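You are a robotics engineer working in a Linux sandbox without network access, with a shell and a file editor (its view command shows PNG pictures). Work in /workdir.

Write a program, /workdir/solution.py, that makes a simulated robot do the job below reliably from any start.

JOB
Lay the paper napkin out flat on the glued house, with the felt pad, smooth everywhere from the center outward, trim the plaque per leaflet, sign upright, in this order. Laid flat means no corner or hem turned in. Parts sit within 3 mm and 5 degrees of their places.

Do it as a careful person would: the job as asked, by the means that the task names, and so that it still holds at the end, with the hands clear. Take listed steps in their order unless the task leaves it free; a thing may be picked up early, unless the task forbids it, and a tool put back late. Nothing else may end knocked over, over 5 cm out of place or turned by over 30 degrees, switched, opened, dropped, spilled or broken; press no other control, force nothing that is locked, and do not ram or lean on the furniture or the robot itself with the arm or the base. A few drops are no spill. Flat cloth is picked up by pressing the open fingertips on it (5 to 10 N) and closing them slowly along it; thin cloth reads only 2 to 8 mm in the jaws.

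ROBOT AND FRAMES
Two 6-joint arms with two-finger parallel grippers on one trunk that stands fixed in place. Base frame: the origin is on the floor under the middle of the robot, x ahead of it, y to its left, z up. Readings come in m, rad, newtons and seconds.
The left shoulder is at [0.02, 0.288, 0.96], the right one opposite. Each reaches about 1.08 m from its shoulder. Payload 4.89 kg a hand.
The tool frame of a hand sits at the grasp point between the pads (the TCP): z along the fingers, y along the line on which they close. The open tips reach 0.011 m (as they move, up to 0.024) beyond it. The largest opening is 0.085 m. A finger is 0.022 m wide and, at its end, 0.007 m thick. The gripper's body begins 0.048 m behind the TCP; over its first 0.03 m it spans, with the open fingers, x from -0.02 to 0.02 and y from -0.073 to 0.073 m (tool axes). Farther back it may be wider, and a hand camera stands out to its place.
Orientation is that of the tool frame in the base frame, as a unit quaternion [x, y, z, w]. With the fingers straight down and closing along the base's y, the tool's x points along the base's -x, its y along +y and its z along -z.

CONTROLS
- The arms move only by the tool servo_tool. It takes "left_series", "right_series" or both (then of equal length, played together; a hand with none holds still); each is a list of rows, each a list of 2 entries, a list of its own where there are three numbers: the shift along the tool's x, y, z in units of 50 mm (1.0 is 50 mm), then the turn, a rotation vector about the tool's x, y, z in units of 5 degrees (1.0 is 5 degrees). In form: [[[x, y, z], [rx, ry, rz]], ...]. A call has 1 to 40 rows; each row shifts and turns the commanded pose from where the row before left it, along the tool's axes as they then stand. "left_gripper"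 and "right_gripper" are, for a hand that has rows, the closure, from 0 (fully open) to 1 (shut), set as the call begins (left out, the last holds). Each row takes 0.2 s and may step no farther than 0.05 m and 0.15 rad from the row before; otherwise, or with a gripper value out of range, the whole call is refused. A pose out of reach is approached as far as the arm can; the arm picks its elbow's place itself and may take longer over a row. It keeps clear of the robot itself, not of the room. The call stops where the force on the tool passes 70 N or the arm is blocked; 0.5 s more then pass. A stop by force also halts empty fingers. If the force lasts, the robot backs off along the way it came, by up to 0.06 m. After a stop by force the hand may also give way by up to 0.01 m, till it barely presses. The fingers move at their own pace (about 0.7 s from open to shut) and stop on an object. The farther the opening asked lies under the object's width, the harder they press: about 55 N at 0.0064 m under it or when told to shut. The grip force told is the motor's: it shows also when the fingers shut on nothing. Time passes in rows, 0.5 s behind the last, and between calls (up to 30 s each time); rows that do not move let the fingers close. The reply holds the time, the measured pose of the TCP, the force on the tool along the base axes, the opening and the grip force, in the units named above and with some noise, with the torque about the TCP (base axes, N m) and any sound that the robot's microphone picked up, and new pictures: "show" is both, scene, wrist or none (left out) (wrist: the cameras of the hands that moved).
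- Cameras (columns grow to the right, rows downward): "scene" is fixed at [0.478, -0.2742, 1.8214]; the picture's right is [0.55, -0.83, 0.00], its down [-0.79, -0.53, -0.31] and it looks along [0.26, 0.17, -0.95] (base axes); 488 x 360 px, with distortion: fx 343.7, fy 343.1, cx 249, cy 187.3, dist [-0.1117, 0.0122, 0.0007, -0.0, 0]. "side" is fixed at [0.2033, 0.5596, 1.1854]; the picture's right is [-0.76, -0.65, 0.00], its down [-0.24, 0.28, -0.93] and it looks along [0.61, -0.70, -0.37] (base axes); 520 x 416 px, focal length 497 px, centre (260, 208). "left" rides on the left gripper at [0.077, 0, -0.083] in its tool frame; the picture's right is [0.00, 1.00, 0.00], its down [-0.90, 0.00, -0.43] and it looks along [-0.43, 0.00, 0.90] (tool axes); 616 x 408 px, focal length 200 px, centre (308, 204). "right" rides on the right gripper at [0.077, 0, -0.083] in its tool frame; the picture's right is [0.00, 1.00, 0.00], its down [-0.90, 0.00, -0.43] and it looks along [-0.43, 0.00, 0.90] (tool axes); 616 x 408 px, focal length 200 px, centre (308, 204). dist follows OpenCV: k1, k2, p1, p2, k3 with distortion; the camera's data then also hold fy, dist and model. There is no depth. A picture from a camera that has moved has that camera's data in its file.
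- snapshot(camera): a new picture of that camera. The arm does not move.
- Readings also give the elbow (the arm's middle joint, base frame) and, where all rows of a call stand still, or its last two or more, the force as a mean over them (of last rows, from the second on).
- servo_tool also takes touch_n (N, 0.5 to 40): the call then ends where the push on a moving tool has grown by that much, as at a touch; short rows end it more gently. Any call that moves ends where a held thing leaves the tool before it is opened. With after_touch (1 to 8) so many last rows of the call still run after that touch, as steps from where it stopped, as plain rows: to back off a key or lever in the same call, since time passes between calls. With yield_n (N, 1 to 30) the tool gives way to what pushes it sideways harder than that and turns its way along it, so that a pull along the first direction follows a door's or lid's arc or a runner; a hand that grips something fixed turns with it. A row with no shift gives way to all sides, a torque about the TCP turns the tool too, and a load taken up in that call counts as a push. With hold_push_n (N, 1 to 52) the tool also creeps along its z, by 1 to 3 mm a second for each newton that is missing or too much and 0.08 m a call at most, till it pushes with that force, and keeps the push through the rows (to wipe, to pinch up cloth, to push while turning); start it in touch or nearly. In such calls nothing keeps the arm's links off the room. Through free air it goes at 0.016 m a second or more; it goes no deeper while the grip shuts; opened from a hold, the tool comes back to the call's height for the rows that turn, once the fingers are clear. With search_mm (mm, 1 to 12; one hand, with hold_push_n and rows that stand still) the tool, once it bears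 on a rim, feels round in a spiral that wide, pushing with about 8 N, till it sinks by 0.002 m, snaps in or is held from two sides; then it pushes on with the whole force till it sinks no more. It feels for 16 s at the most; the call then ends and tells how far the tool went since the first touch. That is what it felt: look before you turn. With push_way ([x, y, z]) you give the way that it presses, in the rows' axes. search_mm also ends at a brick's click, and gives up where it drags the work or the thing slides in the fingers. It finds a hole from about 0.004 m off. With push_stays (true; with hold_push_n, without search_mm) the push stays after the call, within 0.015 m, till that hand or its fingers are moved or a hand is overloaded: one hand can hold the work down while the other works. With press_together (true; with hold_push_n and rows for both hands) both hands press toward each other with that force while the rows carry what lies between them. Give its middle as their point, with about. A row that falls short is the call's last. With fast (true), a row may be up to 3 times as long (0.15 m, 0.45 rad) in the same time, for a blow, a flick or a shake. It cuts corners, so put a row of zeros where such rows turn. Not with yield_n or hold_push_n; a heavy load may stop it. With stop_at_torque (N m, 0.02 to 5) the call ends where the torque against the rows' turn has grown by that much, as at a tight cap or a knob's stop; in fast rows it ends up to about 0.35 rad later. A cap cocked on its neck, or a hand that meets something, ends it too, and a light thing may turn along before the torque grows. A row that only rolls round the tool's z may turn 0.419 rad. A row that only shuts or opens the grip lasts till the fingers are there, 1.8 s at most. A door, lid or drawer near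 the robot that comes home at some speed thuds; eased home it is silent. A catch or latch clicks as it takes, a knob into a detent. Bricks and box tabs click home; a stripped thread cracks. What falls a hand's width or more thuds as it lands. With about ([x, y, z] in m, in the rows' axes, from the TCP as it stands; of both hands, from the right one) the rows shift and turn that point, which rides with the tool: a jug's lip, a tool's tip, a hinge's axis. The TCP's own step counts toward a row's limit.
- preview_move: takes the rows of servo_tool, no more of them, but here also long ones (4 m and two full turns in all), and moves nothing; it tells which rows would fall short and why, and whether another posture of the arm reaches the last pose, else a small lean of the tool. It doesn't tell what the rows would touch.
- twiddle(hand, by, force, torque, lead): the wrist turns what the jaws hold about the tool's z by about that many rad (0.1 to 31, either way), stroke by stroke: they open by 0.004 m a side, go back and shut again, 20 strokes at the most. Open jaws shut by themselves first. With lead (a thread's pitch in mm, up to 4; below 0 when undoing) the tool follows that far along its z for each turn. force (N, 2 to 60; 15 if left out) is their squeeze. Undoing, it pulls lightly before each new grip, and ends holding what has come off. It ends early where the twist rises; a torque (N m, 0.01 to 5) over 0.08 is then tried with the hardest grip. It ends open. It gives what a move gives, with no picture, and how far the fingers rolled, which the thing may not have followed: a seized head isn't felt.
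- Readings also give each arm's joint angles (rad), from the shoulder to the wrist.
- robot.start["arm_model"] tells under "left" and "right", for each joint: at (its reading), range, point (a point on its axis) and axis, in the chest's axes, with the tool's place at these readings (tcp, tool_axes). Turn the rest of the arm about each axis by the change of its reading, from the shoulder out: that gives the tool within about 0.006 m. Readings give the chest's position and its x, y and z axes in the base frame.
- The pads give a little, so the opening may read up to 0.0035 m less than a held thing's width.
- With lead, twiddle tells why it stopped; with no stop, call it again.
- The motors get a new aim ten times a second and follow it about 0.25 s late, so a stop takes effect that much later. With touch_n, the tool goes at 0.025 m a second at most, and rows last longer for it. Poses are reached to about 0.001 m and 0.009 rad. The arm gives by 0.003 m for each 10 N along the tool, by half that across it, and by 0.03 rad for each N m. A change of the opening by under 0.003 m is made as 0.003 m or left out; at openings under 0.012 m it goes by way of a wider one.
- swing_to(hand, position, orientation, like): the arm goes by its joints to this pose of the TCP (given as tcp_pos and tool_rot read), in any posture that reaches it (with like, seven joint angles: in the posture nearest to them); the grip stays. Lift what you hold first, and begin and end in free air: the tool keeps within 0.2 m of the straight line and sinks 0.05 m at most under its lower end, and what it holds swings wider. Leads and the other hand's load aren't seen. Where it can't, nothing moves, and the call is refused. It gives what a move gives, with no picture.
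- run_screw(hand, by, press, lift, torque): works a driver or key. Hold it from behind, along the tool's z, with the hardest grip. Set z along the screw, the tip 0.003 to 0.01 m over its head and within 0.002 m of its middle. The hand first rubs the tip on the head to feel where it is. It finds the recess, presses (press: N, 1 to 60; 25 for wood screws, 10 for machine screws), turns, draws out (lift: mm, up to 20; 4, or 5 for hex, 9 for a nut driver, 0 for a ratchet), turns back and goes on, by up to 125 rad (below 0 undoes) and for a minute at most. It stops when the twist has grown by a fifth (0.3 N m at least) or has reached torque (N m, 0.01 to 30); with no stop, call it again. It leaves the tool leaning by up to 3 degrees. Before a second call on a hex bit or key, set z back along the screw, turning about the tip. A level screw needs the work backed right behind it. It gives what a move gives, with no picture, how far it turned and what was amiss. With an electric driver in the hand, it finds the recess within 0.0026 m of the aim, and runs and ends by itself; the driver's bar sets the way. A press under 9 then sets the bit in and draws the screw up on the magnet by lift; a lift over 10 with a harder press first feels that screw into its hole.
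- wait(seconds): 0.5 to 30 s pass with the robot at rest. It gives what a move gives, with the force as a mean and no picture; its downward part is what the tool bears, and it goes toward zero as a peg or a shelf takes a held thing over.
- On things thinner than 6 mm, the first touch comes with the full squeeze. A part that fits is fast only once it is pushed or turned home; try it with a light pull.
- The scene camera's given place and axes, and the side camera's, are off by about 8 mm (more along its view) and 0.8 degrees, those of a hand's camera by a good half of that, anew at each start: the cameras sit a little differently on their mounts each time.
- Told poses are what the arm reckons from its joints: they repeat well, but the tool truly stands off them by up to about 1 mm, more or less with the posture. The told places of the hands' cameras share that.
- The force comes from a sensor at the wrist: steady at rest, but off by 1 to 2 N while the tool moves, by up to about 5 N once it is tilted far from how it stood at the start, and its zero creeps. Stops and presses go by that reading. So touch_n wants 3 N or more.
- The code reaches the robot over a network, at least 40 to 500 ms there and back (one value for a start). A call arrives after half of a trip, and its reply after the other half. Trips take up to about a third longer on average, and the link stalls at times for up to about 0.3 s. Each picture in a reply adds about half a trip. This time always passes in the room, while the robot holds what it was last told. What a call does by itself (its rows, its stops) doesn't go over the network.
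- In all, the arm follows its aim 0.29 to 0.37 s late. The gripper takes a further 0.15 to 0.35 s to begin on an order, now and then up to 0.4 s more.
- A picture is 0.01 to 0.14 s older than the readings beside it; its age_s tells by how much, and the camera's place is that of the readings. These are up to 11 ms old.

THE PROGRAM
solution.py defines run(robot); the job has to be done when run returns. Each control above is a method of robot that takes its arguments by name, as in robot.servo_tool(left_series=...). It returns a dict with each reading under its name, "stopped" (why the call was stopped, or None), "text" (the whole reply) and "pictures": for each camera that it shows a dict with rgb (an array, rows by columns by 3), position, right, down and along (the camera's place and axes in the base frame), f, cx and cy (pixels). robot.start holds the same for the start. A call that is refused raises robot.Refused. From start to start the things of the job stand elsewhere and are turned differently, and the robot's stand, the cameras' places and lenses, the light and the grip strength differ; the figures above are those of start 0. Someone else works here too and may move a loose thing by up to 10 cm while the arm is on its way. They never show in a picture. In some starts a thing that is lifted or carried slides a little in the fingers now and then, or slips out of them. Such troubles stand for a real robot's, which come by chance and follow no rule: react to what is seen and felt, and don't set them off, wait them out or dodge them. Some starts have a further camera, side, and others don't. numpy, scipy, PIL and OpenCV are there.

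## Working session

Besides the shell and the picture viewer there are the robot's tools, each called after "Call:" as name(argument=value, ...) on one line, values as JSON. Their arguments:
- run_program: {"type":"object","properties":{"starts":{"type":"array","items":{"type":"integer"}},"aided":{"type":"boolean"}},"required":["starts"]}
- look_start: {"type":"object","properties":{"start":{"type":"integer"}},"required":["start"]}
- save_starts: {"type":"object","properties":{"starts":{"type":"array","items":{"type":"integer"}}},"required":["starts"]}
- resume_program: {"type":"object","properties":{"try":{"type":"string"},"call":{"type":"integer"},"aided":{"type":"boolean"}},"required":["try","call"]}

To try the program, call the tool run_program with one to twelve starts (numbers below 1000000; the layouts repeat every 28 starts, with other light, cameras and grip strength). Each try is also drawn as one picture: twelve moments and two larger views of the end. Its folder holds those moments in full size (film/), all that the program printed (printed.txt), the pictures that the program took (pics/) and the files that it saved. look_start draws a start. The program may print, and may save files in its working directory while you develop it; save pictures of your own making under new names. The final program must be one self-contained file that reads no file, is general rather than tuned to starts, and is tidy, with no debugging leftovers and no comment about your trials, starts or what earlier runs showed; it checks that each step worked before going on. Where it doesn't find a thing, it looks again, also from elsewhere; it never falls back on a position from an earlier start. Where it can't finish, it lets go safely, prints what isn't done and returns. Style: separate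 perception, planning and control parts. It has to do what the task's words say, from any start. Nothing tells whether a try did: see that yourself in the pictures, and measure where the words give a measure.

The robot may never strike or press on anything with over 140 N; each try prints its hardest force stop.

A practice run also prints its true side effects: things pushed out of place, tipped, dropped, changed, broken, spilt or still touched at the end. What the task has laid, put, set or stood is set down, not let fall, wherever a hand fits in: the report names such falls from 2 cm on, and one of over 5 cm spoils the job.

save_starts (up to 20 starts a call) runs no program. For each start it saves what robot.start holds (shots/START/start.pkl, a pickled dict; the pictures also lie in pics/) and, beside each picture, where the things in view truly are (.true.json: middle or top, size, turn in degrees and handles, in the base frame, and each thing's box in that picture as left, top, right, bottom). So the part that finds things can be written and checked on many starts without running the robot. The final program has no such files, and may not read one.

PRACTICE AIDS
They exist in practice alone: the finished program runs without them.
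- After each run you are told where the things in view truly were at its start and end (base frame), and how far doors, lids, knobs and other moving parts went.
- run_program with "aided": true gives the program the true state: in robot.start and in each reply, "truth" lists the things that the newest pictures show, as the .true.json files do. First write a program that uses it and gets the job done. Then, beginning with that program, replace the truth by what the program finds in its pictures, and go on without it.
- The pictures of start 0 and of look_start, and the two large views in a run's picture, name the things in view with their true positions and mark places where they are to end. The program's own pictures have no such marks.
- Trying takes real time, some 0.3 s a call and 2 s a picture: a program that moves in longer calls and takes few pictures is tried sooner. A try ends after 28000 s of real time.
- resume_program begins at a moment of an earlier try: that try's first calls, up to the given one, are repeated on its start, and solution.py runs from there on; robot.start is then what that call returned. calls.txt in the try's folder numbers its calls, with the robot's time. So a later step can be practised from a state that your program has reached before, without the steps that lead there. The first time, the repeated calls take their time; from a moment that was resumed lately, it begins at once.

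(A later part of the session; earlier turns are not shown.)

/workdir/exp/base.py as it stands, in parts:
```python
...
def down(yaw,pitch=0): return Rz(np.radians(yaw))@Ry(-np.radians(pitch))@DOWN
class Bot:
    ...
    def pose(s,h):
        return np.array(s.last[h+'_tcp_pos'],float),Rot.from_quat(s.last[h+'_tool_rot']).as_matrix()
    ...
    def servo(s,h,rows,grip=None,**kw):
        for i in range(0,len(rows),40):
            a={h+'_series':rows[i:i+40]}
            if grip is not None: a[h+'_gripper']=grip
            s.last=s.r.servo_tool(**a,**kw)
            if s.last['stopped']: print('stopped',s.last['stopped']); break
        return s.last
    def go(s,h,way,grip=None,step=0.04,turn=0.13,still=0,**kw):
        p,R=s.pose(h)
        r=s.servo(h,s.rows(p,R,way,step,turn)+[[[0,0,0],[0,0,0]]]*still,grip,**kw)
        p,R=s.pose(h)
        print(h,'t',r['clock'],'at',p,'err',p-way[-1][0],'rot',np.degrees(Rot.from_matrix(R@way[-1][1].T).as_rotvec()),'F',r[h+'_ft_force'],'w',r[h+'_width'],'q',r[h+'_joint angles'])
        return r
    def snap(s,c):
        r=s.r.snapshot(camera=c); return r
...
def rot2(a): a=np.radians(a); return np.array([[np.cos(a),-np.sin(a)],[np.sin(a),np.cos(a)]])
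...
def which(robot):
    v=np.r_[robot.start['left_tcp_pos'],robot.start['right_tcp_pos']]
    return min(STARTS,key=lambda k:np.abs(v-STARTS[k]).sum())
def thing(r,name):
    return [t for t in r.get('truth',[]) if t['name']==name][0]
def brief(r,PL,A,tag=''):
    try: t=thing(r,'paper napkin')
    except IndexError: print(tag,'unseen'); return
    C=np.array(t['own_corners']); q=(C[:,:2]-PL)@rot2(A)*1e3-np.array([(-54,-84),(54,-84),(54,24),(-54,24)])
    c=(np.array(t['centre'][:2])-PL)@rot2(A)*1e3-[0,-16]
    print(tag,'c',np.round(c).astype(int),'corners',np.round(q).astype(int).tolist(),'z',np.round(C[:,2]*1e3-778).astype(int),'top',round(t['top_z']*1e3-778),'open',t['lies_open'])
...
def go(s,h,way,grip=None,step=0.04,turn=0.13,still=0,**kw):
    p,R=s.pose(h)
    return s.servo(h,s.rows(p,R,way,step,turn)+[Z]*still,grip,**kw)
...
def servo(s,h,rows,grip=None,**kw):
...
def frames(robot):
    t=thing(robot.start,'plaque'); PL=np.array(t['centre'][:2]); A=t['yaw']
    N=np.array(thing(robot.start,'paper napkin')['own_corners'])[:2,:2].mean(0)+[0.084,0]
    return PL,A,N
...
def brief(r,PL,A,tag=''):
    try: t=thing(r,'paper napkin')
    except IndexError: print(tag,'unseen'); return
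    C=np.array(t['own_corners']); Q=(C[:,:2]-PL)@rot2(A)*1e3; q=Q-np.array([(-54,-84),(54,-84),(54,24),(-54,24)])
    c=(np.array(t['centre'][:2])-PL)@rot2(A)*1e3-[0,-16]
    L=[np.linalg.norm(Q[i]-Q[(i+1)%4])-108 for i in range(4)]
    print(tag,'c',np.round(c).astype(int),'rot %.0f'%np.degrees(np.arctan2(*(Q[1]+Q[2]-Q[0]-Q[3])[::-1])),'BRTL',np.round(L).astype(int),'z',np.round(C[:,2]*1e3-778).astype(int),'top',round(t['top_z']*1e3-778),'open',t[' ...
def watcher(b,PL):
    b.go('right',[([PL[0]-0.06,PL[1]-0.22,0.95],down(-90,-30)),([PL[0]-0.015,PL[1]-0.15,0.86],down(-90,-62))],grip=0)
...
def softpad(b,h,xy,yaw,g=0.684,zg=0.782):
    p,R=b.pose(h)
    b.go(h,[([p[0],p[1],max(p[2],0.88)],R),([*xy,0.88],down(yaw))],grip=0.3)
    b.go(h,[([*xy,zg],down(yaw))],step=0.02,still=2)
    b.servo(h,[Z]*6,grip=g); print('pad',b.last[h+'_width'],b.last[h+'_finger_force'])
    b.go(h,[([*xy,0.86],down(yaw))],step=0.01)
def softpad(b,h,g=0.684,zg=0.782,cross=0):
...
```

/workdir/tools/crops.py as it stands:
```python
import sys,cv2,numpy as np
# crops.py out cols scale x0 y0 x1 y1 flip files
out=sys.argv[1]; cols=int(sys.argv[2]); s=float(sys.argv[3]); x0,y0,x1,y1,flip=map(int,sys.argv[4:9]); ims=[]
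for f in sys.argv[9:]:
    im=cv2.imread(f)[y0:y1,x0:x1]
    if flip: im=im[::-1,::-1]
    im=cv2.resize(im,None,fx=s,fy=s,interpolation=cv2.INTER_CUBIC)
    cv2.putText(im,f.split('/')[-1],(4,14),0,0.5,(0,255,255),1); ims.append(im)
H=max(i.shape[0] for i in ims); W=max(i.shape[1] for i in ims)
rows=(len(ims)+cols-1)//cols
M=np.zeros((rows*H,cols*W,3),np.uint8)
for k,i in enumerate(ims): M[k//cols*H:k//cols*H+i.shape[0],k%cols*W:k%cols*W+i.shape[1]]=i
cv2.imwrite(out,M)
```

View /workdir/v/a.png

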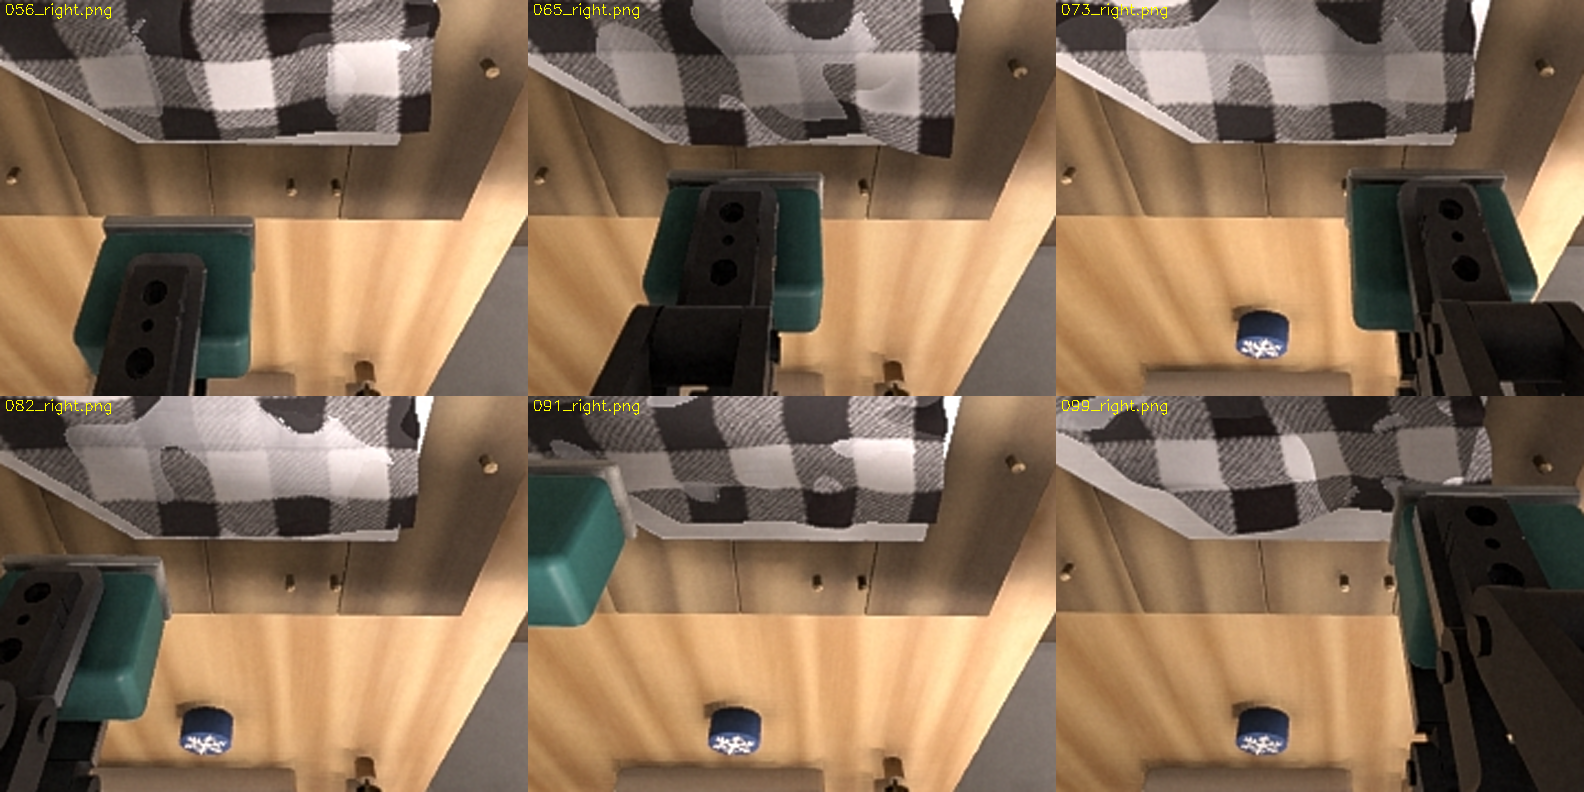

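```bash
cd /workdir; cat >> exp/base.py <<'EOF'
def sh(b,h,PL,A,a,d,R,N,zt,v=25,up=0.016):
    P=PL+rot2(A)@np.array(a)/1e3; D=np.r_[rot2(A)@np.array(d)/1e3,0]
    T=np.r_[P,zt]; p,_=b.pose(h)
    b.go(h,[([p[0],p[1],max(p[2],zt+up)],R),(T+[0,0,up],R),(T+[0,0,0.002],R)],step=0.02,still=1)
    rows=max(1,int(round(np.linalg.norm(d)/v/0.2)))
    b.servo(h,[Z]*3,hold_push_n=N); p0,_=b.pose(h)
    r=b.servo(h,[[list(R.T@D/0.05/rows),[0,0,0]]]*rows,hold_push_n=N); p,_=b.pose(h)
    F=r[h+'_ft_force'][2]
    b.servo(h,[[[0,0,-up/2/0.05],[0,0,0]]]*2)
    return F,p[2]
def rings(b,h,PL,A,R,N,zt,s=10,K=5,v=25):
    c=np.array([0,-12.]); ends=np.array([(-41,-12),(41,-12),(0,60),(0,-61),(-41,-61),(33,34),(41,-61),(-33,34)])
    for k in range(K):
        for i in range(0,8,2):
            out=[]
            d=(ends[i]-ends[i+1]); d=d/np.linalg.norm(d)*s
            for e,dd in ((ends[i],d),(ends[i+1],-d)):
                a=c+(e-dd-c)*k/(K-1)
                F,z=sh(b,h,PL,A,a,dd,R,N,zt,v); out.append('F%.0f z%.1f'%(F,(z-zt)*1e3))
            r=b.snap('right'); brief(r,PL,A,'%d%d %s'%(k,i//2,' '.join(out)))
            t=thing(r,'paper napkin')
            if t['lies_open']<0.9 or np.linalg.norm(t['centre'][:2]-PL-rot2(A)@[0,-0.016])>0.02: return
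EOF
cat > exp/e28.py <<'EOF'
def run(robot):
    b=Bot(robot); h='left'
    PL,A=np.array([0.792,0.0205]),-91
    p,R=b.pose(h)
    b.go(h,[([p[0],p[1],ZG],R)],step=0.005,still=1)
    b.servo(h,[Z]*6,grip=G); print(b.last['left_width'],b.last['left_finger_force'])
    b.go(h,[([p[0],p[1],0.85],R)],step=0.01)
    R=down(A+90)
    b.go(h,[([PL[0],PL[1],0.85],R)],step=0.02)
    rings(b,h,PL,A,R,4,ZG+0.0385)
ZG=0.769; G=0.684
EOF
cat exp/base.py exp/e28.py > solution.py
```

```text
(no output)
```

Call:
resume_program(try="037_start6", call=35, aided=true)

```text
start 6: the program ran to its end; ended at 150 s after 76 calls; force stops 0; side effects: none; picture: runs/038_start6/film.png
truly, at the start (base frame, m): paper napkin middle [0.732, 0.222, 0.741], its own corners [[0.664, 0.276, 0.74], [0.664, 0.168, 0.74], [0.772, 0.168, 0.74], [0.773, 0.276, 0.741]], 100% lying open; glued house top [0.78, 0.021, 0.778], turned -91.0 degrees; felt pad middle [0.873, 0.216, 0.759], turned 81.0 degrees; plaque middle [0.792, 0.02, 0.759], turned -91.0 degrees; roof slat middle [0.711, -0.258, 0.756], turned -85.0 degrees; roof slat middle [0.683, -0.412, 0.756], turned -92.0 degrees; chimney middle [0.835, -0.45, 0.755], turned -145.0 degrees; flat tree middle [0.815, -0.188, 0.753], turned 85.0 degrees; flat tree middle [0.627, -0.365, 0.753], turned 178.0 degrees; star middle [0.993, -0.17, 0.75], turned 5.0 degrees; snowflake disc middle [0.816, 0.322, 0.75], turned 162.0 degrees; noel sign middle [0.932, -0.369, 0.75], turned -169.0 degrees; gold tree middle [0.677, 0.407, 0.772], turned 180.0 degrees
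truly, at the end (base frame, m): paper napkin middle [0.771, 0.018, 0.785], its own corners [[0.712, 0.065, 0.799], [0.722, -0.011, 0.822], [0.8, -0.026, 0.794], [0.81, 0.065, 0.784]], 82% lying open; glued house top [0.78, 0.021, 0.778], turned -91.0 degrees; felt pad middle [0.798, 0.033, 0.812], turned -1.0 degrees; plaque middle [0.792, 0.02, 0.759], turned -91.0 degrees; roof slat middle [0.711, -0.258, 0.756], turned -85.0 degrees; roof slat middle [0.683, -0.412, 0.756], turned -92.0 degrees; chimney middle [0.835, -0.45, 0.755], turned -145.0 degrees; flat tree middle [0.815, -0.188, 0.753], turned 85.0 degrees; flat tree middle [0.627, -0.365, 0.753], turned 178.0 degrees; star middle [0.993, -0.17, 0.75], turned 5.0 degrees; snowflake disc middle [0.816, 0.322, 0.75], turned 162.0 degrees; noel sign middle [0.932, -0.369, 0.75], turned -169.0 degrees; leaflet middle [1.101, 0.11, 0.873], turned -98.0 degrees; gold tree middle [0.677, 0.407, 0.772], turned 180.0 degrees
0.0281 2.4
00 F6 z-1.4 F5 z-1.1 c [ 6 -2] rot -0 BRTL [-8 -2 -2  0] z [ 9  9 12  2] top 14 open 1.0
01 F4 z-1.1 F3 z-0.8 c [ 5 -2] rot 0 BRTL [-8 -2 -2  1] z [ 9 12 12  2] top 15 open 1.0
02 F4 z-1.2 F3 z-1.0 c [ 4 -2] rot -1 BRTL [-8 -2 -2  0] z [ 9 10 12  2] top 15 open 1.0
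03 F3 z-0.9 F3 z-1.0 c [ 5 -4] rot -0 BRTL [-8 -2 -2  1] z [ 9 11 12  2] top 15 open 1.0
10 F3 z-1.1 F4 z-1.0 c [ 4 -4] rot -2 BRTL [-8 -6 -5 -2] z [12 12 14  2] top 15 open 1.0
11 F5 z-1.1 F4 z-1.1 c [ 3 -9] rot -4 BRTL [-8 -6 -7 -2] z [10 14  2  5] top 16 open 1.0
12 F3 z-1.1 F3 z-1.0 c [ 3 -7] rot -6 BRTL [-21  -8 -11 -15] z [24 23 12  8] top 26 open 0.9
13 F4 z-1.1 F4 z-1.0 c [ 3 -5] rot 1 BRTL [-31 -29 -16 -10] z [21 44 16  6] top 44 open 0.82
```

```bash
cd /workdir; sed -i 's/^ZG=.*/ZG=0.769; G=1/' exp/e28.py; cat exp/base.py exp/e28.py > solution.py
```

```text
(no output)
```

Call:
resume_program(try="037_start6", call=35, aided=true)

```text
start 6: the program ran to its end; ended at 84 s after 22 calls; force stops 0; side effects: none; picture: runs/039_start6/film.png
truly, at the start (base frame, m): paper napkin middle [0.732, 0.222, 0.741], its own corners [[0.664, 0.276, 0.74], [0.664, 0.168, 0.74], [0.772, 0.168, 0.74], [0.773, 0.276, 0.741]], 100% lying open; glued house top [0.78, 0.021, 0.778], turned -91.0 degrees; felt pad middle [0.873, 0.216, 0.759], turned 81.0 degrees; plaque middle [0.792, 0.02, 0.759], turned -91.0 degrees; roof slat middle [0.711, -0.258, 0.756], turned -85.0 degrees; roof slat middle [0.683, -0.412, 0.756], turned -92.0 degrees; chimney middle [0.835, -0.45, 0.755], turned -145.0 degrees; flat tree middle [0.815, -0.188, 0.753], turned 85.0 degrees; flat tree middle [0.627, -0.365, 0.753], turned 178.0 degrees; star middle [0.993, -0.17, 0.75], turned 5.0 degrees; snowflake disc middle [0.816, 0.322, 0.75], turned 162.0 degrees; noel sign middle [0.932, -0.369, 0.75], turned -169.0 degrees; gold tree middle [0.677, 0.407, 0.772], turned 180.0 degrees
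truly, at the end (base frame, m): paper napkin middle [0.78, -0.049, 0.776], its own corners [[0.719, -0.016, 0.816], [0.713, -0.092, 0.768], [0.805, -0.093, 0.758], [0.823, -0.01, 0.8]], 82% lying open; glued house top [0.78, 0.021, 0.778], turned -91.0 degrees; felt pad middle [0.771, 0.02, 0.812], turned -1.0 degrees; plaque middle [0.792, 0.02, 0.759], turned -91.0 degrees; roof slat middle [0.711, -0.258, 0.756], turned -85.0 degrees; roof slat middle [0.683, -0.412, 0.756], turned -92.0 degrees; chimney middle [0.835, -0.45, 0.755], turned -145.0 degrees; flat tree middle [0.815, -0.188, 0.753], turned 85.0 degrees; flat tree middle [0.627, -0.365, 0.753], turned 178.0 degrees; star middle [0.993, -0.17, 0.75], turned 5.0 degrees; snowflake disc middle [0.816, 0.322, 0.75], turned 162.0 degrees; noel sign middle [0.932, -0.369, 0.75], turned -169.0 degrees; leaflet middle [1.101, 0.11, 0.873], turned -98.0 degrees; gold tree middle [0.677, 0.407, 0.772], turned 180.0 degrees
0.0281 38.8
00 F4 z0.1 F3 z0.0 c [ 1 -4] rot -2 BRTL [-7 -2 -3 -3] z [10 11  0  8] top 12 open 1.0
01 F4 z0.1 F4 z0.2 c [70  5] rot -8 BRTL [-32 -16 -23  -4] z [ 38 -10 -20  22] top 38 open 0.82
```

```bash
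cd /workdir; python3 tools/crops.py v/a.png 4 2.0 210 110 400 250 1 $(ls runs/038_start6/pics/*right.png | tail -8)
```

```text
(no output)
```

View /workdir/v/a.png

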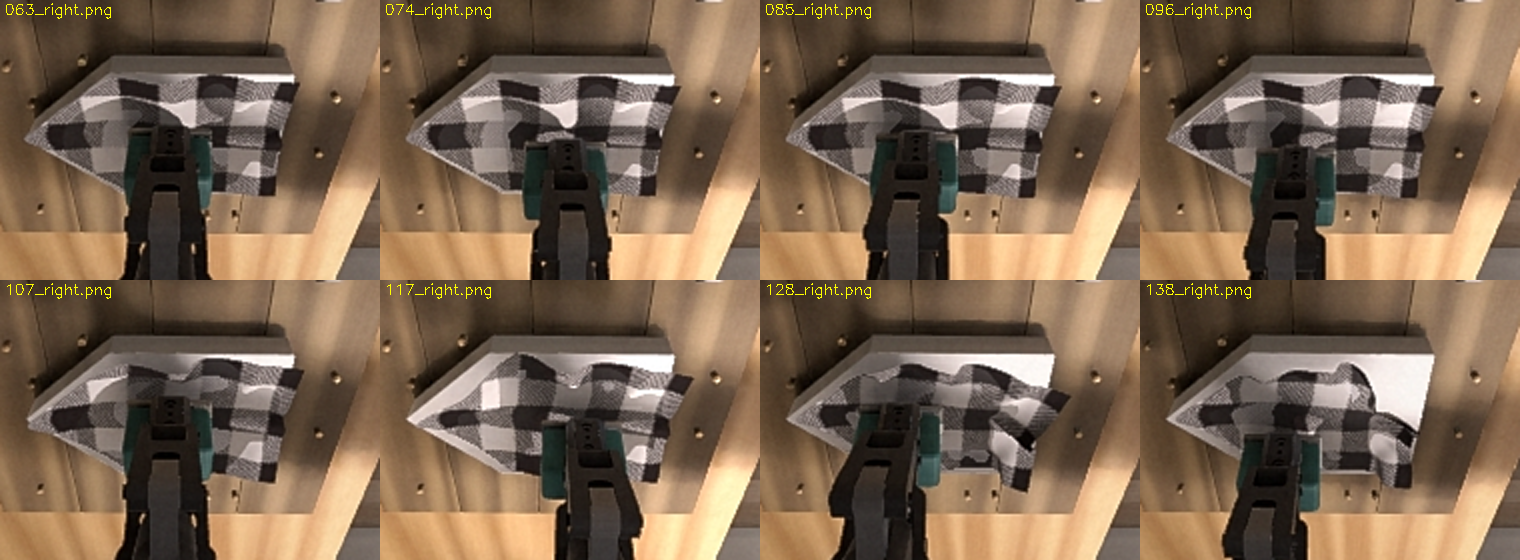

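```bash
cd /workdir; grep snapshot runs/038_start6/calls.txt | tail -9 | tr '\n' ';'; cat >> exp/base.py <<'EOF'
def press(b,h,PL,A,a,R,N,zt,up=0.02,hold=3):
    P=PL+rot2(A)@np.array(a)/1e3
    T=np.r_[P,zt]; p,_=b.pose(h)
    b.go(h,[([p[0],p[1],max(p[2],zt+up)],R),(T+[0,0,up],R),(T+[0,0,0.002],R)],step=0.02,still=1)
    r=b.servo(h,[Z]*hold,hold_push_n=N); p,_=b.pose(h)
    F=r[h+'_ft_force'][2]
    b.servo(h,[[[0,0,-up/2/0.05],[0,0,0]]]*2)
    return F,p[2]
EOF
cat > exp/e29.py <<'EOF'
def run(robot):
    b=Bot(robot); h='left'
    b.servo(h,[Z])
    PL,A=np.array([0.792,0.0205]),-91; R=down(A+90)
    c=np.array([0,-12.]); ends=np.array([(-41,-12),(41,-12),(0,60),(0,-61),(-41,-61),(33,34),(41,-61),(-33,34)])
    press(b,h,PL,A,c,R,5,0.8065); brief(b.snap('right'),PL,A,'c')
    for k in (1,2,3,4):
        for i,e in enumerate(ends):
            F,z=press(b,h,PL,A,c+(e-c)*k/4,R,5,0.8065,up=0.03,hold=5)
            if i%4==3: brief(b.snap('right'),PL,A,'%d%d F%.0f'%(k,i,F))
EOF
cat exp/base.py exp/e29.py > solution.py
```

```text
35 52.1 s snapshot;48 74.4 s snapshot;57 85.0 s snapshot;66 95.6 s snapshot;75 106.2 s snapshot;84 117.2 s snapshot;93 128.2 s snapshot;102 139.0 s snapshot;111 150.0 s snapshot;
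```

Call:
resume_program(try="038_start6", call=93, aided=true)

```text
start 6: the program ran to its end; ended at 300 s after 109 calls; force stops 0; side effects: none; picture: runs/040_start6/film.png
truly, at the start (base frame, m): paper napkin middle [0.732, 0.222, 0.741], its own corners [[0.664, 0.276, 0.74], [0.664, 0.168, 0.74], [0.772, 0.168, 0.74], [0.773, 0.276, 0.741]], 100% lying open; glued house top [0.78, 0.021, 0.778], turned -91.0 degrees; felt pad middle [0.873, 0.216, 0.759], turned 81.0 degrees; plaque middle [0.792, 0.02, 0.759], turned -91.0 degrees; roof slat middle [0.711, -0.258, 0.756], turned -85.0 degrees; roof slat middle [0.683, -0.412, 0.756], turned -92.0 degrees; chimney middle [0.835, -0.45, 0.755], turned -145.0 degrees; flat tree middle [0.815, -0.188, 0.753], turned 85.0 degrees; flat tree middle [0.627, -0.365, 0.753], turned 178.0 degrees; star middle [0.993, -0.17, 0.75], turned 5.0 degrees; snowflake disc middle [0.816, 0.322, 0.75], turned 162.0 degrees; noel sign middle [0.932, -0.369, 0.75], turned -169.0 degrees; gold tree middle [0.677, 0.407, 0.772], turned 180.0 degrees
truly, at the end (base frame, m): paper napkin middle [0.767, 0.018, 0.78], its own corners [[0.704, 0.074, 0.781], [0.698, -0.027, 0.79], [0.8, -0.035, 0.783], [0.811, 0.066, 0.779]], 100% lying open; glued house top [0.78, 0.021, 0.778], turned -91.0 degrees; felt pad middle [0.828, 0.053, 0.825], turned -1.0 degrees; plaque middle [0.792, 0.02, 0.759], turned -91.0 degrees; roof slat middle [0.711, -0.258, 0.756], turned -85.0 degrees; roof slat middle [0.683, -0.412, 0.756], turned -92.0 degrees; chimney middle [0.835, -0.45, 0.755], turned -145.0 degrees; flat tree middle [0.815, -0.188, 0.753], turned 85.0 degrees; flat tree middle [0.627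, -0.365, 0.753], turned 178.0 degrees; star middle [0.993, -0.17, 0.75], turned 5.0 degrees; snowflake disc middle [0.816, 0.322, 0.75], turned 162.0 degrees; noel sign middle [0.932, -0.369, 0.75], turned -169.0 degrees; leaflet middle [1.101, 0.11, 0.873], turned -98.0 degrees; gold tree middle [0.677, 0.407, 0.772], turned 180.0 degrees
c c [ 3 -9] rot -4 BRTL [-8 -6 -7 -2] z [12 15  3  6] top 17 open 0.99
13 F6 c [ 3 -9] rot -4 BRTL [-8 -6 -8 -3] z [11 16  5  7] top 16 open 0.99
17 F6 c [ 3 -8] rot -4 BRTL [-8 -6 -8 -3] z [11 16  4  7] top 16 open 0.99
23 F6 c [ 3 -9] rot -4 BRTL [-8 -6 -8 -3] z [10 15  4  8] top 15 open 1.0
27 F5 c [ 3 -9] rot -4 BRTL [-8 -6 -8 -2] z [ 4 13  8 10] top 13 open 1.0
33 F5 c [ 3 -9] rot -4 BRTL [-8 -6 -8 -2] z [ 4 13  3 10] top 13 open 1.0
37 F5 c [ 3 -9] rot -4 BRTL [-7 -6 -6 -1] z [ 4 13  3  1] top 13 open 1.0
43 F6 c [ 3 -9] rot -4 BRTL [-7 -6 -6 -1] z [ 4 13  3  1] top 13 open 1.0
47 F6 c [ 3 -9] rot -4 BRTL [-7 -6 -6 -1] z [ 3 12  5  1] top 12 open 1.0
```

```bash
cd /workdir; cat >> exp/base.py <<'EOF'
def state(r,PL,A):
    t=thing(r,'paper napkin'); C=np.array(t['own_corners']); Q=(C[:,:2]-PL)@rot2(A)*1e3
    L=np.array([np.linalg.norm(Q[i]-Q[(i+1)%4])-108 for i in range(4)])
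    return (np.array(t['centre'][:2])-PL)@rot2(A)*1e3-[0,-16],L,t['top_z']*1e3-778,t['lies_open']
def sh(b,h,PL,A,a,d,R,N,zt,v=25,up=0.016):
    P=PL+rot2(A)@np.array(a)/1e3; D=np.r_[rot2(A)@np.array(d)/1e3,0]
    T=np.r_[P,zt]; p,_=b.pose(h)
    b.go(h,[([p[0],p[1],max(p[2],zt+up)],R),(T+[0,0,up],R),(T+[0,0,0.002],R)],step=0.02,still=1)
    rows=max(1,int(round(np.linalg.norm(d)/v/0.2)))
    b.servo(h,[Z]*(3 if N<8 else 8),hold_push_n=N); p0,_=b.pose(h)
    r=b.servo(h,[[list(R.T@D/0.05/rows),[0,0,0]]]*rows,hold_push_n=N); p,_=b.pose(h)
    F=r[h+'_ft_force'][2]
    b.servo(h,[[[0,0,-(up+N*0.0003)/2/0.05],[0,0,0]]]*2)
    return F,(p-p0)[:2]@rot2(A)*1e3
def probe(b,h,PL,A,R,zt,configs,s=8,dirs=((1,0),(-1,0),(0,1),(0,-1))):
    c0,L0,_,_=state(b.snap('right'),PL,A)
    for N,v in configs:
        out=[]
        for d in dirs:
            F,m=sh(b,h,PL,A,(0,-12),np.array(d)*s,R,N,zt,v)
            c,L,top,op=state(b.snap('right'),PL,A)
            out.append('%3.0f,%3.0f>%3.0f,%3.0f'%(*m,*(c-c0))); c0=c
            if op<0.9 or np.linalg.norm(c)>25: break
        print('N%g v%g F%.0f'%(N,v,F),' |'.join(out),np.round(L).astype(int),'top%.0f'%top)
        if op<0.9 or np.linalg.norm(c)>25: break
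EOF
cat > exp/e30.py <<'EOF'
def run(robot):
    b=Bot(robot); h='left'
    PL,A=np.array([0.792,0.0205]),-91
    p,R=b.pose(h)
    b.go(h,[([p[0],p[1],ZG],R)],step=0.005,still=1)
    b.servo(h,[Z]*6,grip=G); print(b.last['left_width'],b.last['left_finger_force'])
    b.go(h,[([p[0],p[1],0.85],R)],step=0.01)
    R=down(A+90)
    b.go(h,[([PL[0],PL[1],0.85],R)],step=0.02)
    probe(b,h,PL,A,R,ZG+0.0385,CFG)
ZG=0.769; G=1; CFG=[(25,2),(10,2),(25,8),(4,2),(25,25),(10,8)]
EOF
cat exp/base.py exp/e30.py > solution.py
```

```text
(no output)
```

Call:
resume_program(try="037_start6", call=35, aided=true)

```text
start 6: the program ran to its end; ended at 72 s after 10 calls; force stops 0; side effects: none; picture: runs/041_start6/film.png
truly, at the start (base frame, m): paper napkin middle [0.732, 0.222, 0.741], its own corners [[0.664, 0.276, 0.74], [0.664, 0.168, 0.74], [0.772, 0.168, 0.74], [0.773, 0.276, 0.741]], 100% lying open; glued house top [0.78, 0.021, 0.778], turned -91.0 degrees; felt pad middle [0.873, 0.216, 0.759], turned 81.0 degrees; plaque middle [0.792, 0.02, 0.759], turned -91.0 degrees; roof slat middle [0.711, -0.258, 0.756], turned -85.0 degrees; roof slat middle [0.683, -0.412, 0.756], turned -92.0 degrees; chimney middle [0.835, -0.45, 0.755], turned -145.0 degrees; flat tree middle [0.815, -0.188, 0.753], turned 85.0 degrees; flat tree middle [0.627, -0.365, 0.753], turned 178.0 degrees; star middle [0.993, -0.17, 0.75], turned 5.0 degrees; snowflake disc middle [0.816, 0.322, 0.75], turned 162.0 degrees; noel sign middle [0.932, -0.369, 0.75], turned -169.0 degrees; gold tree middle [0.677, 0.407, 0.772], turned 180.0 degrees
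truly, at the end (base frame, m): paper napkin middle [0.789, -0.053, 0.772], its own corners [[0.712, -0.025, 0.79], [0.738, -0.108, 0.786], [0.832, -0.092, 0.76], [0.816, 0.0, 0.789]], 91% lying open; glued house top [0.78, 0.021, 0.778], turned -91.0 degrees; felt pad middle [0.781, 0.012, 0.808], turned -1.0 degrees; plaque middle [0.792, 0.02, 0.759], turned -91.0 degrees; roof slat middle [0.711, -0.258, 0.756], turned -85.0 degrees; roof slat middle [0.683, -0.412, 0.756], turned -92.0 degrees; chimney middle [0.835, -0.45, 0.755], turned -145.0 degrees; flat tree middle [0.815, -0.188, 0.753], turned 85.0 degrees; flat tree middle [0.627, -0.365, 0.753], turned 178.0 degrees; star middle [0.993, -0.17, 0.75], turned 5.0 degrees; snowflake disc middle [0.816, 0.322, 0.75], turned 162.0 degrees; noel sign middle [0.932, -0.369, 0.75], turned -169.0 degrees; leaflet middle [1.101, 0.11, 0.873], turned -98.0 degrees; gold tree middle [0.677, 0.407, 0.772], turned 180.0 degrees
0.0281 38.8
N25 v2 F26   6,  1> 72, 16 [-21 -13 -15  -1] top17
```

```bash
cd /workdir; sed -i 's/^ZG=.*/ZG=0.769; G=0.681; CFG=[(4,3),(10,3),(10,10),(4,10),(10,25),(4,25),(4,60),(20,25)]/' exp/e30.py; cat exp/base.py exp/e30.py > solution.py
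```

```text
(no output)
```

Call:
resume_program(try="037_start6", call=35, aided=true)

```text
start 6: the program ran to its end; ended at 275 s after 165 calls; force stops 0; side effects: none; picture: runs/042_start6/film.png
truly, at the start (base frame, m): paper napkin middle [0.732, 0.222, 0.741], its own corners [[0.664, 0.276, 0.74], [0.664, 0.168, 0.74], [0.772, 0.168, 0.74], [0.773, 0.276, 0.741]], 100% lying open; glued house top [0.78, 0.021, 0.778], turned -91.0 degrees; felt pad middle [0.873, 0.216, 0.759], turned 81.0 degrees; plaque middle [0.792, 0.02, 0.759], turned -91.0 degrees; roof slat middle [0.711, -0.258, 0.756], turned -85.0 degrees; roof slat middle [0.683, -0.412, 0.756], turned -92.0 degrees; chimney middle [0.835, -0.45, 0.755], turned -145.0 degrees; flat tree middle [0.815, -0.188, 0.753], turned 85.0 degrees; flat tree middle [0.627, -0.365, 0.753], turned 178.0 degrees; star middle [0.993, -0.17, 0.75], turned 5.0 degrees; snowflake disc middle [0.816, 0.322, 0.75], turned 162.0 degrees; noel sign middle [0.932, -0.369, 0.75], turned -169.0 degrees; gold tree middle [0.677, 0.407, 0.772], turned 180.0 degrees
truly, at the end (base frame, m): paper napkin middle [0.764, 0.032, 0.784], its own corners [[0.711, 0.088, 0.803], [0.693, -0.006, 0.793], [0.794, -0.022, 0.788], [0.798, 0.076, 0.792]], 93% lying open; glued house top [0.78, 0.021, 0.778], turned -91.0 degrees; felt pad middle [0.772, 0.02, 0.805], turned -1.0 degrees; plaque middle [0.792, 0.02, 0.759], turned -91.0 degrees; roof slat middle [0.711, -0.258, 0.756], turned -85.0 degrees; roof slat middle [0.683, -0.412, 0.756], turned -92.0 degrees; chimney middle [0.835, -0.45, 0.755], turned -145.0 degrees; flat tree middle [0.815, -0.188, 0.753], turned 85.0 degrees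; flat tree middle [0.627, -0.365, 0.753], turned 178.0 degrees; star middle [0.993, -0.17, 0.75], turned 5.0 degrees; snowflake disc middle [0.816, 0.322, 0.75], turned 162.0 degrees; noel sign middle [0.932, -0.369, 0.75], turned -169.0 degrees; leaflet middle [1.101, 0.11, 0.873], turned -98.0 degrees; gold tree middle [0.677, 0.407, 0.772], turned 180.0 degrees
0.0281 2.3
N4 v3 F4   7,  0>  5, -1 | -7,  0> -6, -0 |  0,  8> -0,  6 | -0, -8>  0, -6 [-7 -7 -4  0] top17
N10 v3 F10   8,  1>  6, -1 | -7,  1> -6, -0 |  0,  7> -0,  6 |  0, -7>  0, -7 [-8 -8 -4  0] top17
N10 v10 F11   7,  0>  8,  0 | -6, -0> -7, -0 | -0,  7> -0,  6 | -0, -7>  0, -7 [-8 -7 -4  0] top17
N4 v10 F4   8,  1>  7,  0 | -7, -1> -7, -1 | -0,  8>  1,  6 |  0, -7> -1, -8 [-7 -7 -4  0] top17
N10 v25 F9   7,  0>  7, -1 | -7, -0> -7, -0 |  0,  7>  1,  6 |  1, -6>  0, -7 [-8 -8 -4  0] top17
N4 v25 F4   8, -0>  7,  0 | -8, -0> -7, -0 |  0,  7> -0,  7 |  0, -7>  0, -8 [-8 -7 -4  0] top17
N4 v60 F4   8,  0>  7,  0 | -8,  0> -8,  1 |  0,  8> -0,  7 |  0, -8>  1, -8 [-8 -8 -4  0] top17
N20 v25 F17   7,  1>  7, -1 | -7, -0>-16, -0 | -1,  6> -4,  5 | -0, -5> -1, -4 [-12  -6 -10 -20] top25
```

```bash
cd /workdir; cat >> exp/base.py <<'EOF'
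def rings(b,h,PL,A,R,N,zt,s=10,K=5,v=25,dz=0):
    c=np.array([0,-12.]); ends=np.array([(-41,-12),(41,-12),(0,56),(0,-61),(-41,-61),(33,30),(41,-61),(-33,30)])
    for k in range(K):
        out=[]
        for i in range(0,8,2):
            d=(ends[i]-ends[i+1]); d=d/np.linalg.norm(d)*s
            for e,dd in ((ends[i],d),(ends[i+1],-d)):
                sh(b,h,PL,A,c+(e-dd-c)*k/(K-1),dd,R,N,zt,v)
            try: cc,L,top,op=state(b.snap('right'),PL,A)
            except IndexError: cc,L,top,op=state(b.snap('scene'),PL,A)
            out.append('%s t%.0f'%(np.round(L).astype(int).tolist(),top+dz))
            if op<0.9 or np.linalg.norm(cc)>20: break
        print(k,' '.join(out),np.round(cc))
        if op<0.9 or np.linalg.norm(cc)>20: return
def pick2(b,h,N0,u=0,v=-70,w=19,wc=0,N=5,n=3,yaw=0,lift=0.88):
    x,y=N0+rot2(-90)@[u/1e3,v/1e3]; g0=1-w/85
    b.go(h,[([x,y,0.82],down(yaw))],grip=g0)
    b.go(h,[([x,y,0.773],down(yaw))])
    b.go(h,[([x,y,0.75],down(yaw))],step=0.002,touch_n=3)
    b.servo(h,[Z]*6,hold_push_n=N)
    for g in np.linspace(g0,1-wc/85,n+1)[1:]: b.servo(h,[Z]*3,grip=float(g),hold_push_n=N)
    b.go(h,[([x,y,lift],down(yaw))],step=0.02)
    return u,v,g0
def put2(b,h,PL,A,u,v,g0,z=0.778):
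    X,Y=PL+rot2(A)@[u/1e3,v/1e3]; R=down(A+90)
    b.go(h,[([X,Y,0.88],R)],step=0.02)
    b.go(h,[([X,Y,z+0.034],R)],step=0.01)
    b.go(h,[([X,Y,z+0.012],R)],step=0.002,touch_n=3)
    b.servo(h,[Z]*3,hold_push_n=4)
    for g in ((1+g0)/2,g0): b.servo(h,[Z]*3,grip=g,hold_push_n=4)
    b.go(h,[([X,Y,0.85],R)],step=0.01); brief(b.snap('right'),PL,A,'free')
EOF
cat > exp/e31.py <<'EOF'
def run(robot):
    b=Bot(robot); h='left'; k=which(robot); PL,A,N=frames(robot); z=0.778
    if k in (1,4):
        PL,A,z=N,-90,0.74
    watcher(b,PL)
    if k!=1: put2(b,h,PL,A,*pick2(b,h,N),z)
    softpad(b,h,0.683,0.768); R=down(A+90); zt=z+0.0275
    b.go(h,[([PL[0],PL[1],0.86],R)],step=0.02)
    if k in (5,8):
        for a in ((0,-12),(0,-40),(0,-62),(-20,-62),(20,-62),(-40,-62),(40,-62),(-25,-12),(25,-12),(0,30)): press(b,h,PL,A,a,R,8,zt,hold=6)
        brief(b.snap('right'),PL,A,'pressed')
    rings(b,h,PL,A,R,4,zt,s=8,dz=(0.778-z)*1e3)
EOF
cat exp/base.py exp/e31.py > solution.py
```

```text
(no output)
```

Call:
run_program(starts=[1,4,5,8], aided=true)

```text
start 1: the program ran to its end; ended at 233 s after 195 calls; force stops 0; side effects: none; picture: runs/043_start1/film.png
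truly, at the start (base frame, m): paper napkin middle [0.732, 0.222, 0.741], its own corners [[0.664, 0.276, 0.74], [0.664, 0.168, 0.74], [0.772, 0.168, 0.74], [0.773, 0.276, 0.741]], 100% lying open; glued house top [0.793, -0.001, 0.778], turned -95.0 degrees; felt pad middle [0.857, 0.266, 0.759], turned -132.0 degrees; plaque middle [0.805, -0.002, 0.759], turned -95.0 degrees; roof slat middle [0.87, -0.259, 0.756], turned 80.0 degrees; roof slat middle [0.719, -0.481, 0.756], turned 167.0 degrees; chimney middle [0.642, -0.357, 0.755], turned -8.0 degrees; flat tree middle [0.774, -0.243, 0.753], turned -72.0 degrees; flat tree middle [0.731, -0.349, 0.753], turned 28.0 degrees; star middle [0.673, -0.212, 0.75], turned -96.0 degrees; snowflake disc middle [0.72, 0.314, 0.75], turned -100.0 degrees; noel sign middle [0.952, -0.396, 0.75], turned 171.0 degrees; gold tree middle [0.677, 0.407, 0.772], turned 180.0 degrees; tiny house middle [0.677, 0.475, 0.773], turned -84.0 degrees
truly, at the end (base frame, m): paper napkin middle [0.741, 0.228, 0.741], its own corners [[0.673, 0.283, 0.74], [0.672, 0.175, 0.74], [0.78, 0.173, 0.74], [0.782, 0.281, 0.741]], 100% lying open; glued house top [0.793, -0.001, 0.778], turned -95.0 degrees; felt pad middle [0.778, 0.255, 0.775], turned -180.0 degrees; plaque middle [0.805, -0.002, 0.759], turned -95.0 degrees; roof slat middle [0.87, -0.259, 0.756], turned 80.0 degrees; roof slat middle [0.719, -0.481, 0.756], turned 167.0 degrees; chimney middle [0.642, -0.357, 0.755], turned -8.0 degrees; flat tree middle [0.774, -0.243, 0.753], turned -72.0 degrees; flat tree middle [0.731, -0.349, 0.753], turned 28.0 degrees; star middle [0.673, -0.212, 0.75], turned -96.0 degrees; snowflake disc middle [0.72, 0.314, 0.75], turned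 -100.0 degrees; noel sign middle [0.952, -0.396, 0.75], turned 171.0 degrees; gold tree middle [0.677, 0.407, 0.772], turned 180.0 degrees; tiny house middle [0.677, 0.475, 0.773], turned -84.0 degrees; white tray middle [0.84, 0.525, 0.751], turned -90.0 degrees; favor base middle [0.675, 0.58, 0.753], turned -90.0 degrees
pad 0.028 1.8
0 [0, 1, -1, 1] t3 [0, 0, 0, 1] t3 [0, 1, -1, 1] t3 [0, 0, -1, 1] t3 [-1. -0.]
1 [0, 0, 0, 1] t3 [0, 0, 0, 1] t3 [0, 1, 0, 1] t3 [0, 0, 0, 0] t3 [-1.  1.]
2 [0, 0, 0, 1] t3 [0, 1, 0, 1] t3 [0, 0, -1, 1] t3 [0, 0, 0, 1] t3 [-4.  3.]
3 [0, 1, 0, 1] t3 [0, 1, 0, 1] t3 [0, 1, -1, 0] t3 [0, 1, 0, 1] t3 [-5.  6.]
4 [0, 0, -1, 0] t3 [0, 1, -1, 1] t3 [0, 0, -1, 1] t3 [0, 0, 0, 1] t3 [-6.  9.]

start 4: the program ran to its end; ended at 203 s after 148 calls; force stops 0; side effects: none; picture: runs/043_start4/film.png
truly, at the start (base frame, m): paper napkin middle [0.732, 0.222, 0.741], its own corners [[0.664, 0.276, 0.74], [0.664, 0.168, 0.74], [0.772, 0.168, 0.74], [0.773, 0.276, 0.741]], 100% lying open; glued house top [0.797, -0.001, 0.778], turned -91.0 degrees; felt pad middle [0.797, 0.327, 0.759], turned 149.0 degrees; plaque middle [0.809, -0.002, 0.759], turned -91.0 degrees; roof slat middle [0.644, -0.235, 0.756], turned 111.0 degrees; roof slat middle [0.805, -0.454, 0.756], turned -83.0 degrees; chimney middle [0.682, -0.473, 0.755], turned 59.0 degrees; flat tree middle [0.928, -0.213, 0.753], turned -66.0 degrees; flat tree middle [0.891, -0.331, 0.753], turned 125.0 degrees; star middle [0.693, -0.367, 0.75], turned -150.0 degrees; snowflake disc middle [0.664, 0.339, 0.75], turned -132.0 degrees; noel sign middle [0.749, -0.261, 0.75], turned -117.0 degrees
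truly, at the end (base frame, m): paper napkin middle [0.734, 0.263, 0.745], its own corners [[0.653, 0.286, 0.753], [0.69, 0.194, 0.752], [0.791, 0.228, 0.742], [0.75, 0.321, 0.756]], 100% lying open; glued house top [0.797, -0.001, 0.778], turned -91.0 degrees; felt pad middle [0.736, 0.19, 0.775], turned -180.0 degrees; plaque middle [0.809, -0.002, 0.759], turned -91.0 degrees; roof slat middle [0.644, -0.235, 0.756], turned 111.0 degrees; roof slat middle [0.805, -0.454, 0.756], turned -83.0 degrees; chimney middle [0.682, -0.473, 0.755], turned 59.0 degrees; flat tree middle [0.928, -0.213, 0.753], turned -66.0 degrees; flat tree middle [0.891, -0.331, 0.753], turned 125.0 degrees; star middle [0.693, -0.367, 0.75], turned -150.0 degrees; snowflake disc middle [0.664, 0.339, 0.75], turned -132.0 degrees; noel sign middle [0.749, -0.261, 0.75], turned -117.0 degrees; gold tree middle [0.677, 0.407, 0.772], turned 180.0 degrees; tiny house middle [0.677, 0.475, 0.773], turned -84.0 degrees; white tray middle [0.84, 0.525, 0.751], turned -90.0 degrees; favor base middle [0.675, 0.58, 0.753], turned -90.0 degrees
free c [ 4 -1] rot -2 BRTL [-9 -4 -1  1] z [-38 -16 -37 -37] top -16 open 1.0
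pad 0.0281 1.0
0 [-11, -3, -1, 1] t24 [-10, -4, -1, 0] t24 [-10, -3, -1, 1] t24 [-10, -3, 0, 1] t24 [ 3. -1.]
1 [-10, -3, 0, 0] t24 [-10, -4, 0, 0] t24 [-10, -3, 0, 1] t24 [-11, -3, 0, 1] t24 [3. 1.]
2 [-10, -4, -1, 0] t23 [-10, -3, 0, 1] t24 [-10, -4, 0, 1] t24 [-8, -2, -5, -3] t22 [-19.  -1.]
3 [-9, -1, -6, -5] t23 [-41.   2.]

start 5: the program ran to its end; ended at 161 s after 116 calls; force stops 0; side effects: none; picture: runs/043_start5/film.png
truly, at the start (base frame, m): paper napkin middle [0.732, 0.222, 0.741], its own corners [[0.664, 0.276, 0.74], [0.664, 0.168, 0.74], [0.772, 0.168, 0.74], [0.773, 0.276, 0.741]], 100% lying open; glued house top [0.753, 0.012, 0.778], turned -92.0 degrees; felt pad middle [0.85, 0.346, 0.759], turned 143.0 degrees; plaque middle [0.765, 0.012, 0.759], turned -92.0 degrees; roof slat middle [0.633, -0.208, 0.756], turned -87.0 degrees; roof slat middle [0.778, -0.456, 0.756], turned -169.0 degrees; chimney middle [0.709, -0.346, 0.755], turned -44.0 degrees; flat tree middle [0.773, -0.193, 0.753], turned -178.0 degrees; flat tree middle [0.883, -0.365, 0.753], turned 95.0 degrees; star middle [0.885, -0.197, 0.75], turned -171.0 degrees; snowflake disc middle [0.726, 0.334, 0.75], turned 167.0 degrees; noel sign middle [0.692, -0.2, 0.75], turned -87.0 degrees; gold tree middle [0.677, 0.407, 0.772], turned 180.0 degrees; tiny house middle [0.677, 0.475, 0.773], turned -84.0 degrees
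truly, at the end (base frame, m): paper napkin middle [0.751, 0.01, 0.782], its own corners [[0.695, 0.068, 0.785], [0.681, -0.034, 0.782], [0.778, -0.028, 0.798], [0.796, 0.048, 0.79]], 84% lying open; glued house top [0.753, 0.012, 0.778], turned -92.0 degrees; felt pad middle [0.734, 0.013, 0.813], turned 178.0 degrees; plaque middle [0.765, 0.012, 0.759], turned -92.0 degrees; roof slat middle [0.633, -0.208, 0.756], turned -87.0 degrees; roof slat middle [0.778, -0.456, 0.756], turned -169.0 degrees; chimney middle [0.709, -0.346, 0.755], turned -44.0 degrees; flat tree middle [0.773, -0.193, 0.753], turned -178.0 degrees; flat tree middle [0.883, -0.365, 0.753], turned 95.0 degrees; star middle [0.885, -0.197, 0.75], turned -171.0 degrees; snowflake disc middle [0.726, 0.334, 0.75], turned 167.0 degrees; noel sign middle [0.692, -0.2, 0.75], turned -87.0 degrees; leaflet middle [1.11, -0.057, 0.873], turned -77.0 degrees; gold tree middle [0.677, 0.407, 0.772], turned 180.0 degrees
free c [1 0] rot -1 BRTL [-6 -2  0  1] z [ 0 16  1  1] top 16 open 1.0
pad 0.028 2.9
pressed c [1 1] rot -2 BRTL [-2 -1 -1  1] z [0 0 0 0] top 5 open 1.0
0 [-5, 0, -9, -6] t19 [-5, -2, -21, -8] t25 [-4, -4, -20, -3] t22 [-5, -5, -20, -2] t22 [3. 2.]
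1 [-5, -7, -20, -3] t22 [-5, -11, -30, -5] t20 [2. 2.]

start 8: the program ran to its end; ended at 246 s after 152 calls; force stops 0; side effects: none; picture: runs/043_start8/film.png
truly, at the start (base frame, m): paper napkin middle [0.732, 0.222, 0.741], its own corners [[0.664, 0.276, 0.74], [0.664, 0.168, 0.74], [0.772, 0.168, 0.74], [0.773, 0.276, 0.741]], 100% lying open; glued house top [0.775, 0.0, 0.778], turned -90.0 degrees; felt pad middle [0.786, 0.362, 0.759], turned -101.0 degrees; plaque middle [0.787, 0.0, 0.759], turned -90.0 degrees; roof slat middle [0.937, -0.246, 0.756], turned 132.0 degrees; roof slat middle [0.867, -0.412, 0.756], turned -168.0 degrees; chimney middle [0.724, -0.301, 0.755], turned -180.0 degrees; flat tree middle [0.774, -0.197, 0.753], turned 175.0 degrees; flat tree middle [0.785, -0.304, 0.753], turned -1.0 degrees; star middle [0.647, -0.288, 0.75], turned -20.0 degrees; snowflake disc middle [0.907, 0.202, 0.75], turned -117.0 degrees; noel sign middle [0.679, -0.18, 0.75], turned -20.0 degrees; gold tree middle [0.677, 0.407, 0.772], turned 180.0 degrees; tiny house middle [0.677, 0.475, 0.773], turned -84.0 degrees
truly, at the end (base frame, m): paper napkin middle [0.768, -0.005, 0.782], its own corners [[0.703, 0.044, 0.792], [0.702, -0.056, 0.778], [0.806, -0.053, 0.782], [0.807, 0.033, 0.791]], 89% lying open; glued house top [0.775, 0.0, 0.778], turned -90.0 degrees; felt pad middle [0.746, 0.0, 0.813], turned 180.0 degrees; plaque middle [0.787, 0.0, 0.759], turned -90.0 degrees; roof slat middle [0.937, -0.246, 0.756], turned 132.0 degrees; roof slat middle [0.867, -0.412, 0.756], turned -168.0 degrees; chimney middle [0.724, -0.301, 0.755], turned -180.0 degrees; flat tree middle [0.774, -0.197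, 0.753], turned 175.0 degrees; flat tree middle [0.785, -0.304, 0.753], turned -1.0 degrees; star middle [0.647, -0.288, 0.75], turned -20.0 degrees; snowflake disc middle [0.907, 0.202, 0.75], turned -117.0 degrees; noel sign middle [0.679, -0.18, 0.75], turned -20.0 degrees; leaflet middle [1.093, 0.061, 0.873], turned -96.0 degrees; gold tree middle [0.677, 0.407, 0.772], turned 180.0 degrees
free c [ 2 -1] rot -1 BRTL [-5 -2  0  1] z [ 4 14  1  1] top 14 open 1.0
stopped stopped in row 6 (left hand): the held thing left the tool; the commanded pose is now the measured one
pad 0.0355 1.5
pressed c [ 2 -1] rot -2 BRTL [-3  1 -1  1] z [6 1 0 0] top 6 open 1.0
0 [-3, 1, -1, 1] t6 [-3, -2, -6, -3] t12 [-3, -2, -6, -4] t12 [-3, -2, -6, -4] t12 [ 4. -3.]
1 [-2, -4, -7, -4] t12 [-2, -7, -7, -4] t11 [-3, -6, -7, -3] t11 [-2, -6, -8, -3] t11 [ 6. -3.]
2 [-2, -7, -15, -4] t11 [-8, -4, -22, -3] t28 [ 5. -3.]
```

```bash
cd /workdir; ls runs/043_start5/pics/*right.png | tr '\n' ' '; grep snapshot runs/043_start5/calls.txt | tr '\n' ';'; python3 tools/crops.py v/a.png 3 2.7 215 115 400 240 1 $(ls runs/043_start5/pics/*right.png | sed -n 3,5p) $(ls runs/043_start8/pics/*right.png | sed -n 3,5p)
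```

```text
runs/043_start5/pics/000_right.png runs/043_start5/pics/022_right.png runs/043_start5/pics/078_right.png runs/043_start5/pics/088_right.png runs/043_start5/pics/099_right.png runs/043_start5/pics/109_right.png runs/043_start5/pics/120_right.png runs/043_start5/pics/130_right.png runs/043_start5/pics/140_right.png 17 31.9 s snapshot;19 34.5 s snapshot;22 37.4 s snapshot;24 38.4 s snapshot;26 39.7 s snapshot;28 40.9 s snapshot;62 99.3 s snapshot;71 109.8 s snapshot;80 120.1 s snapshot;89 130.2 s snapshot;98 140.4 s snapshot;107 150.8 s snapshot;116 161.3 s snapshot;
```

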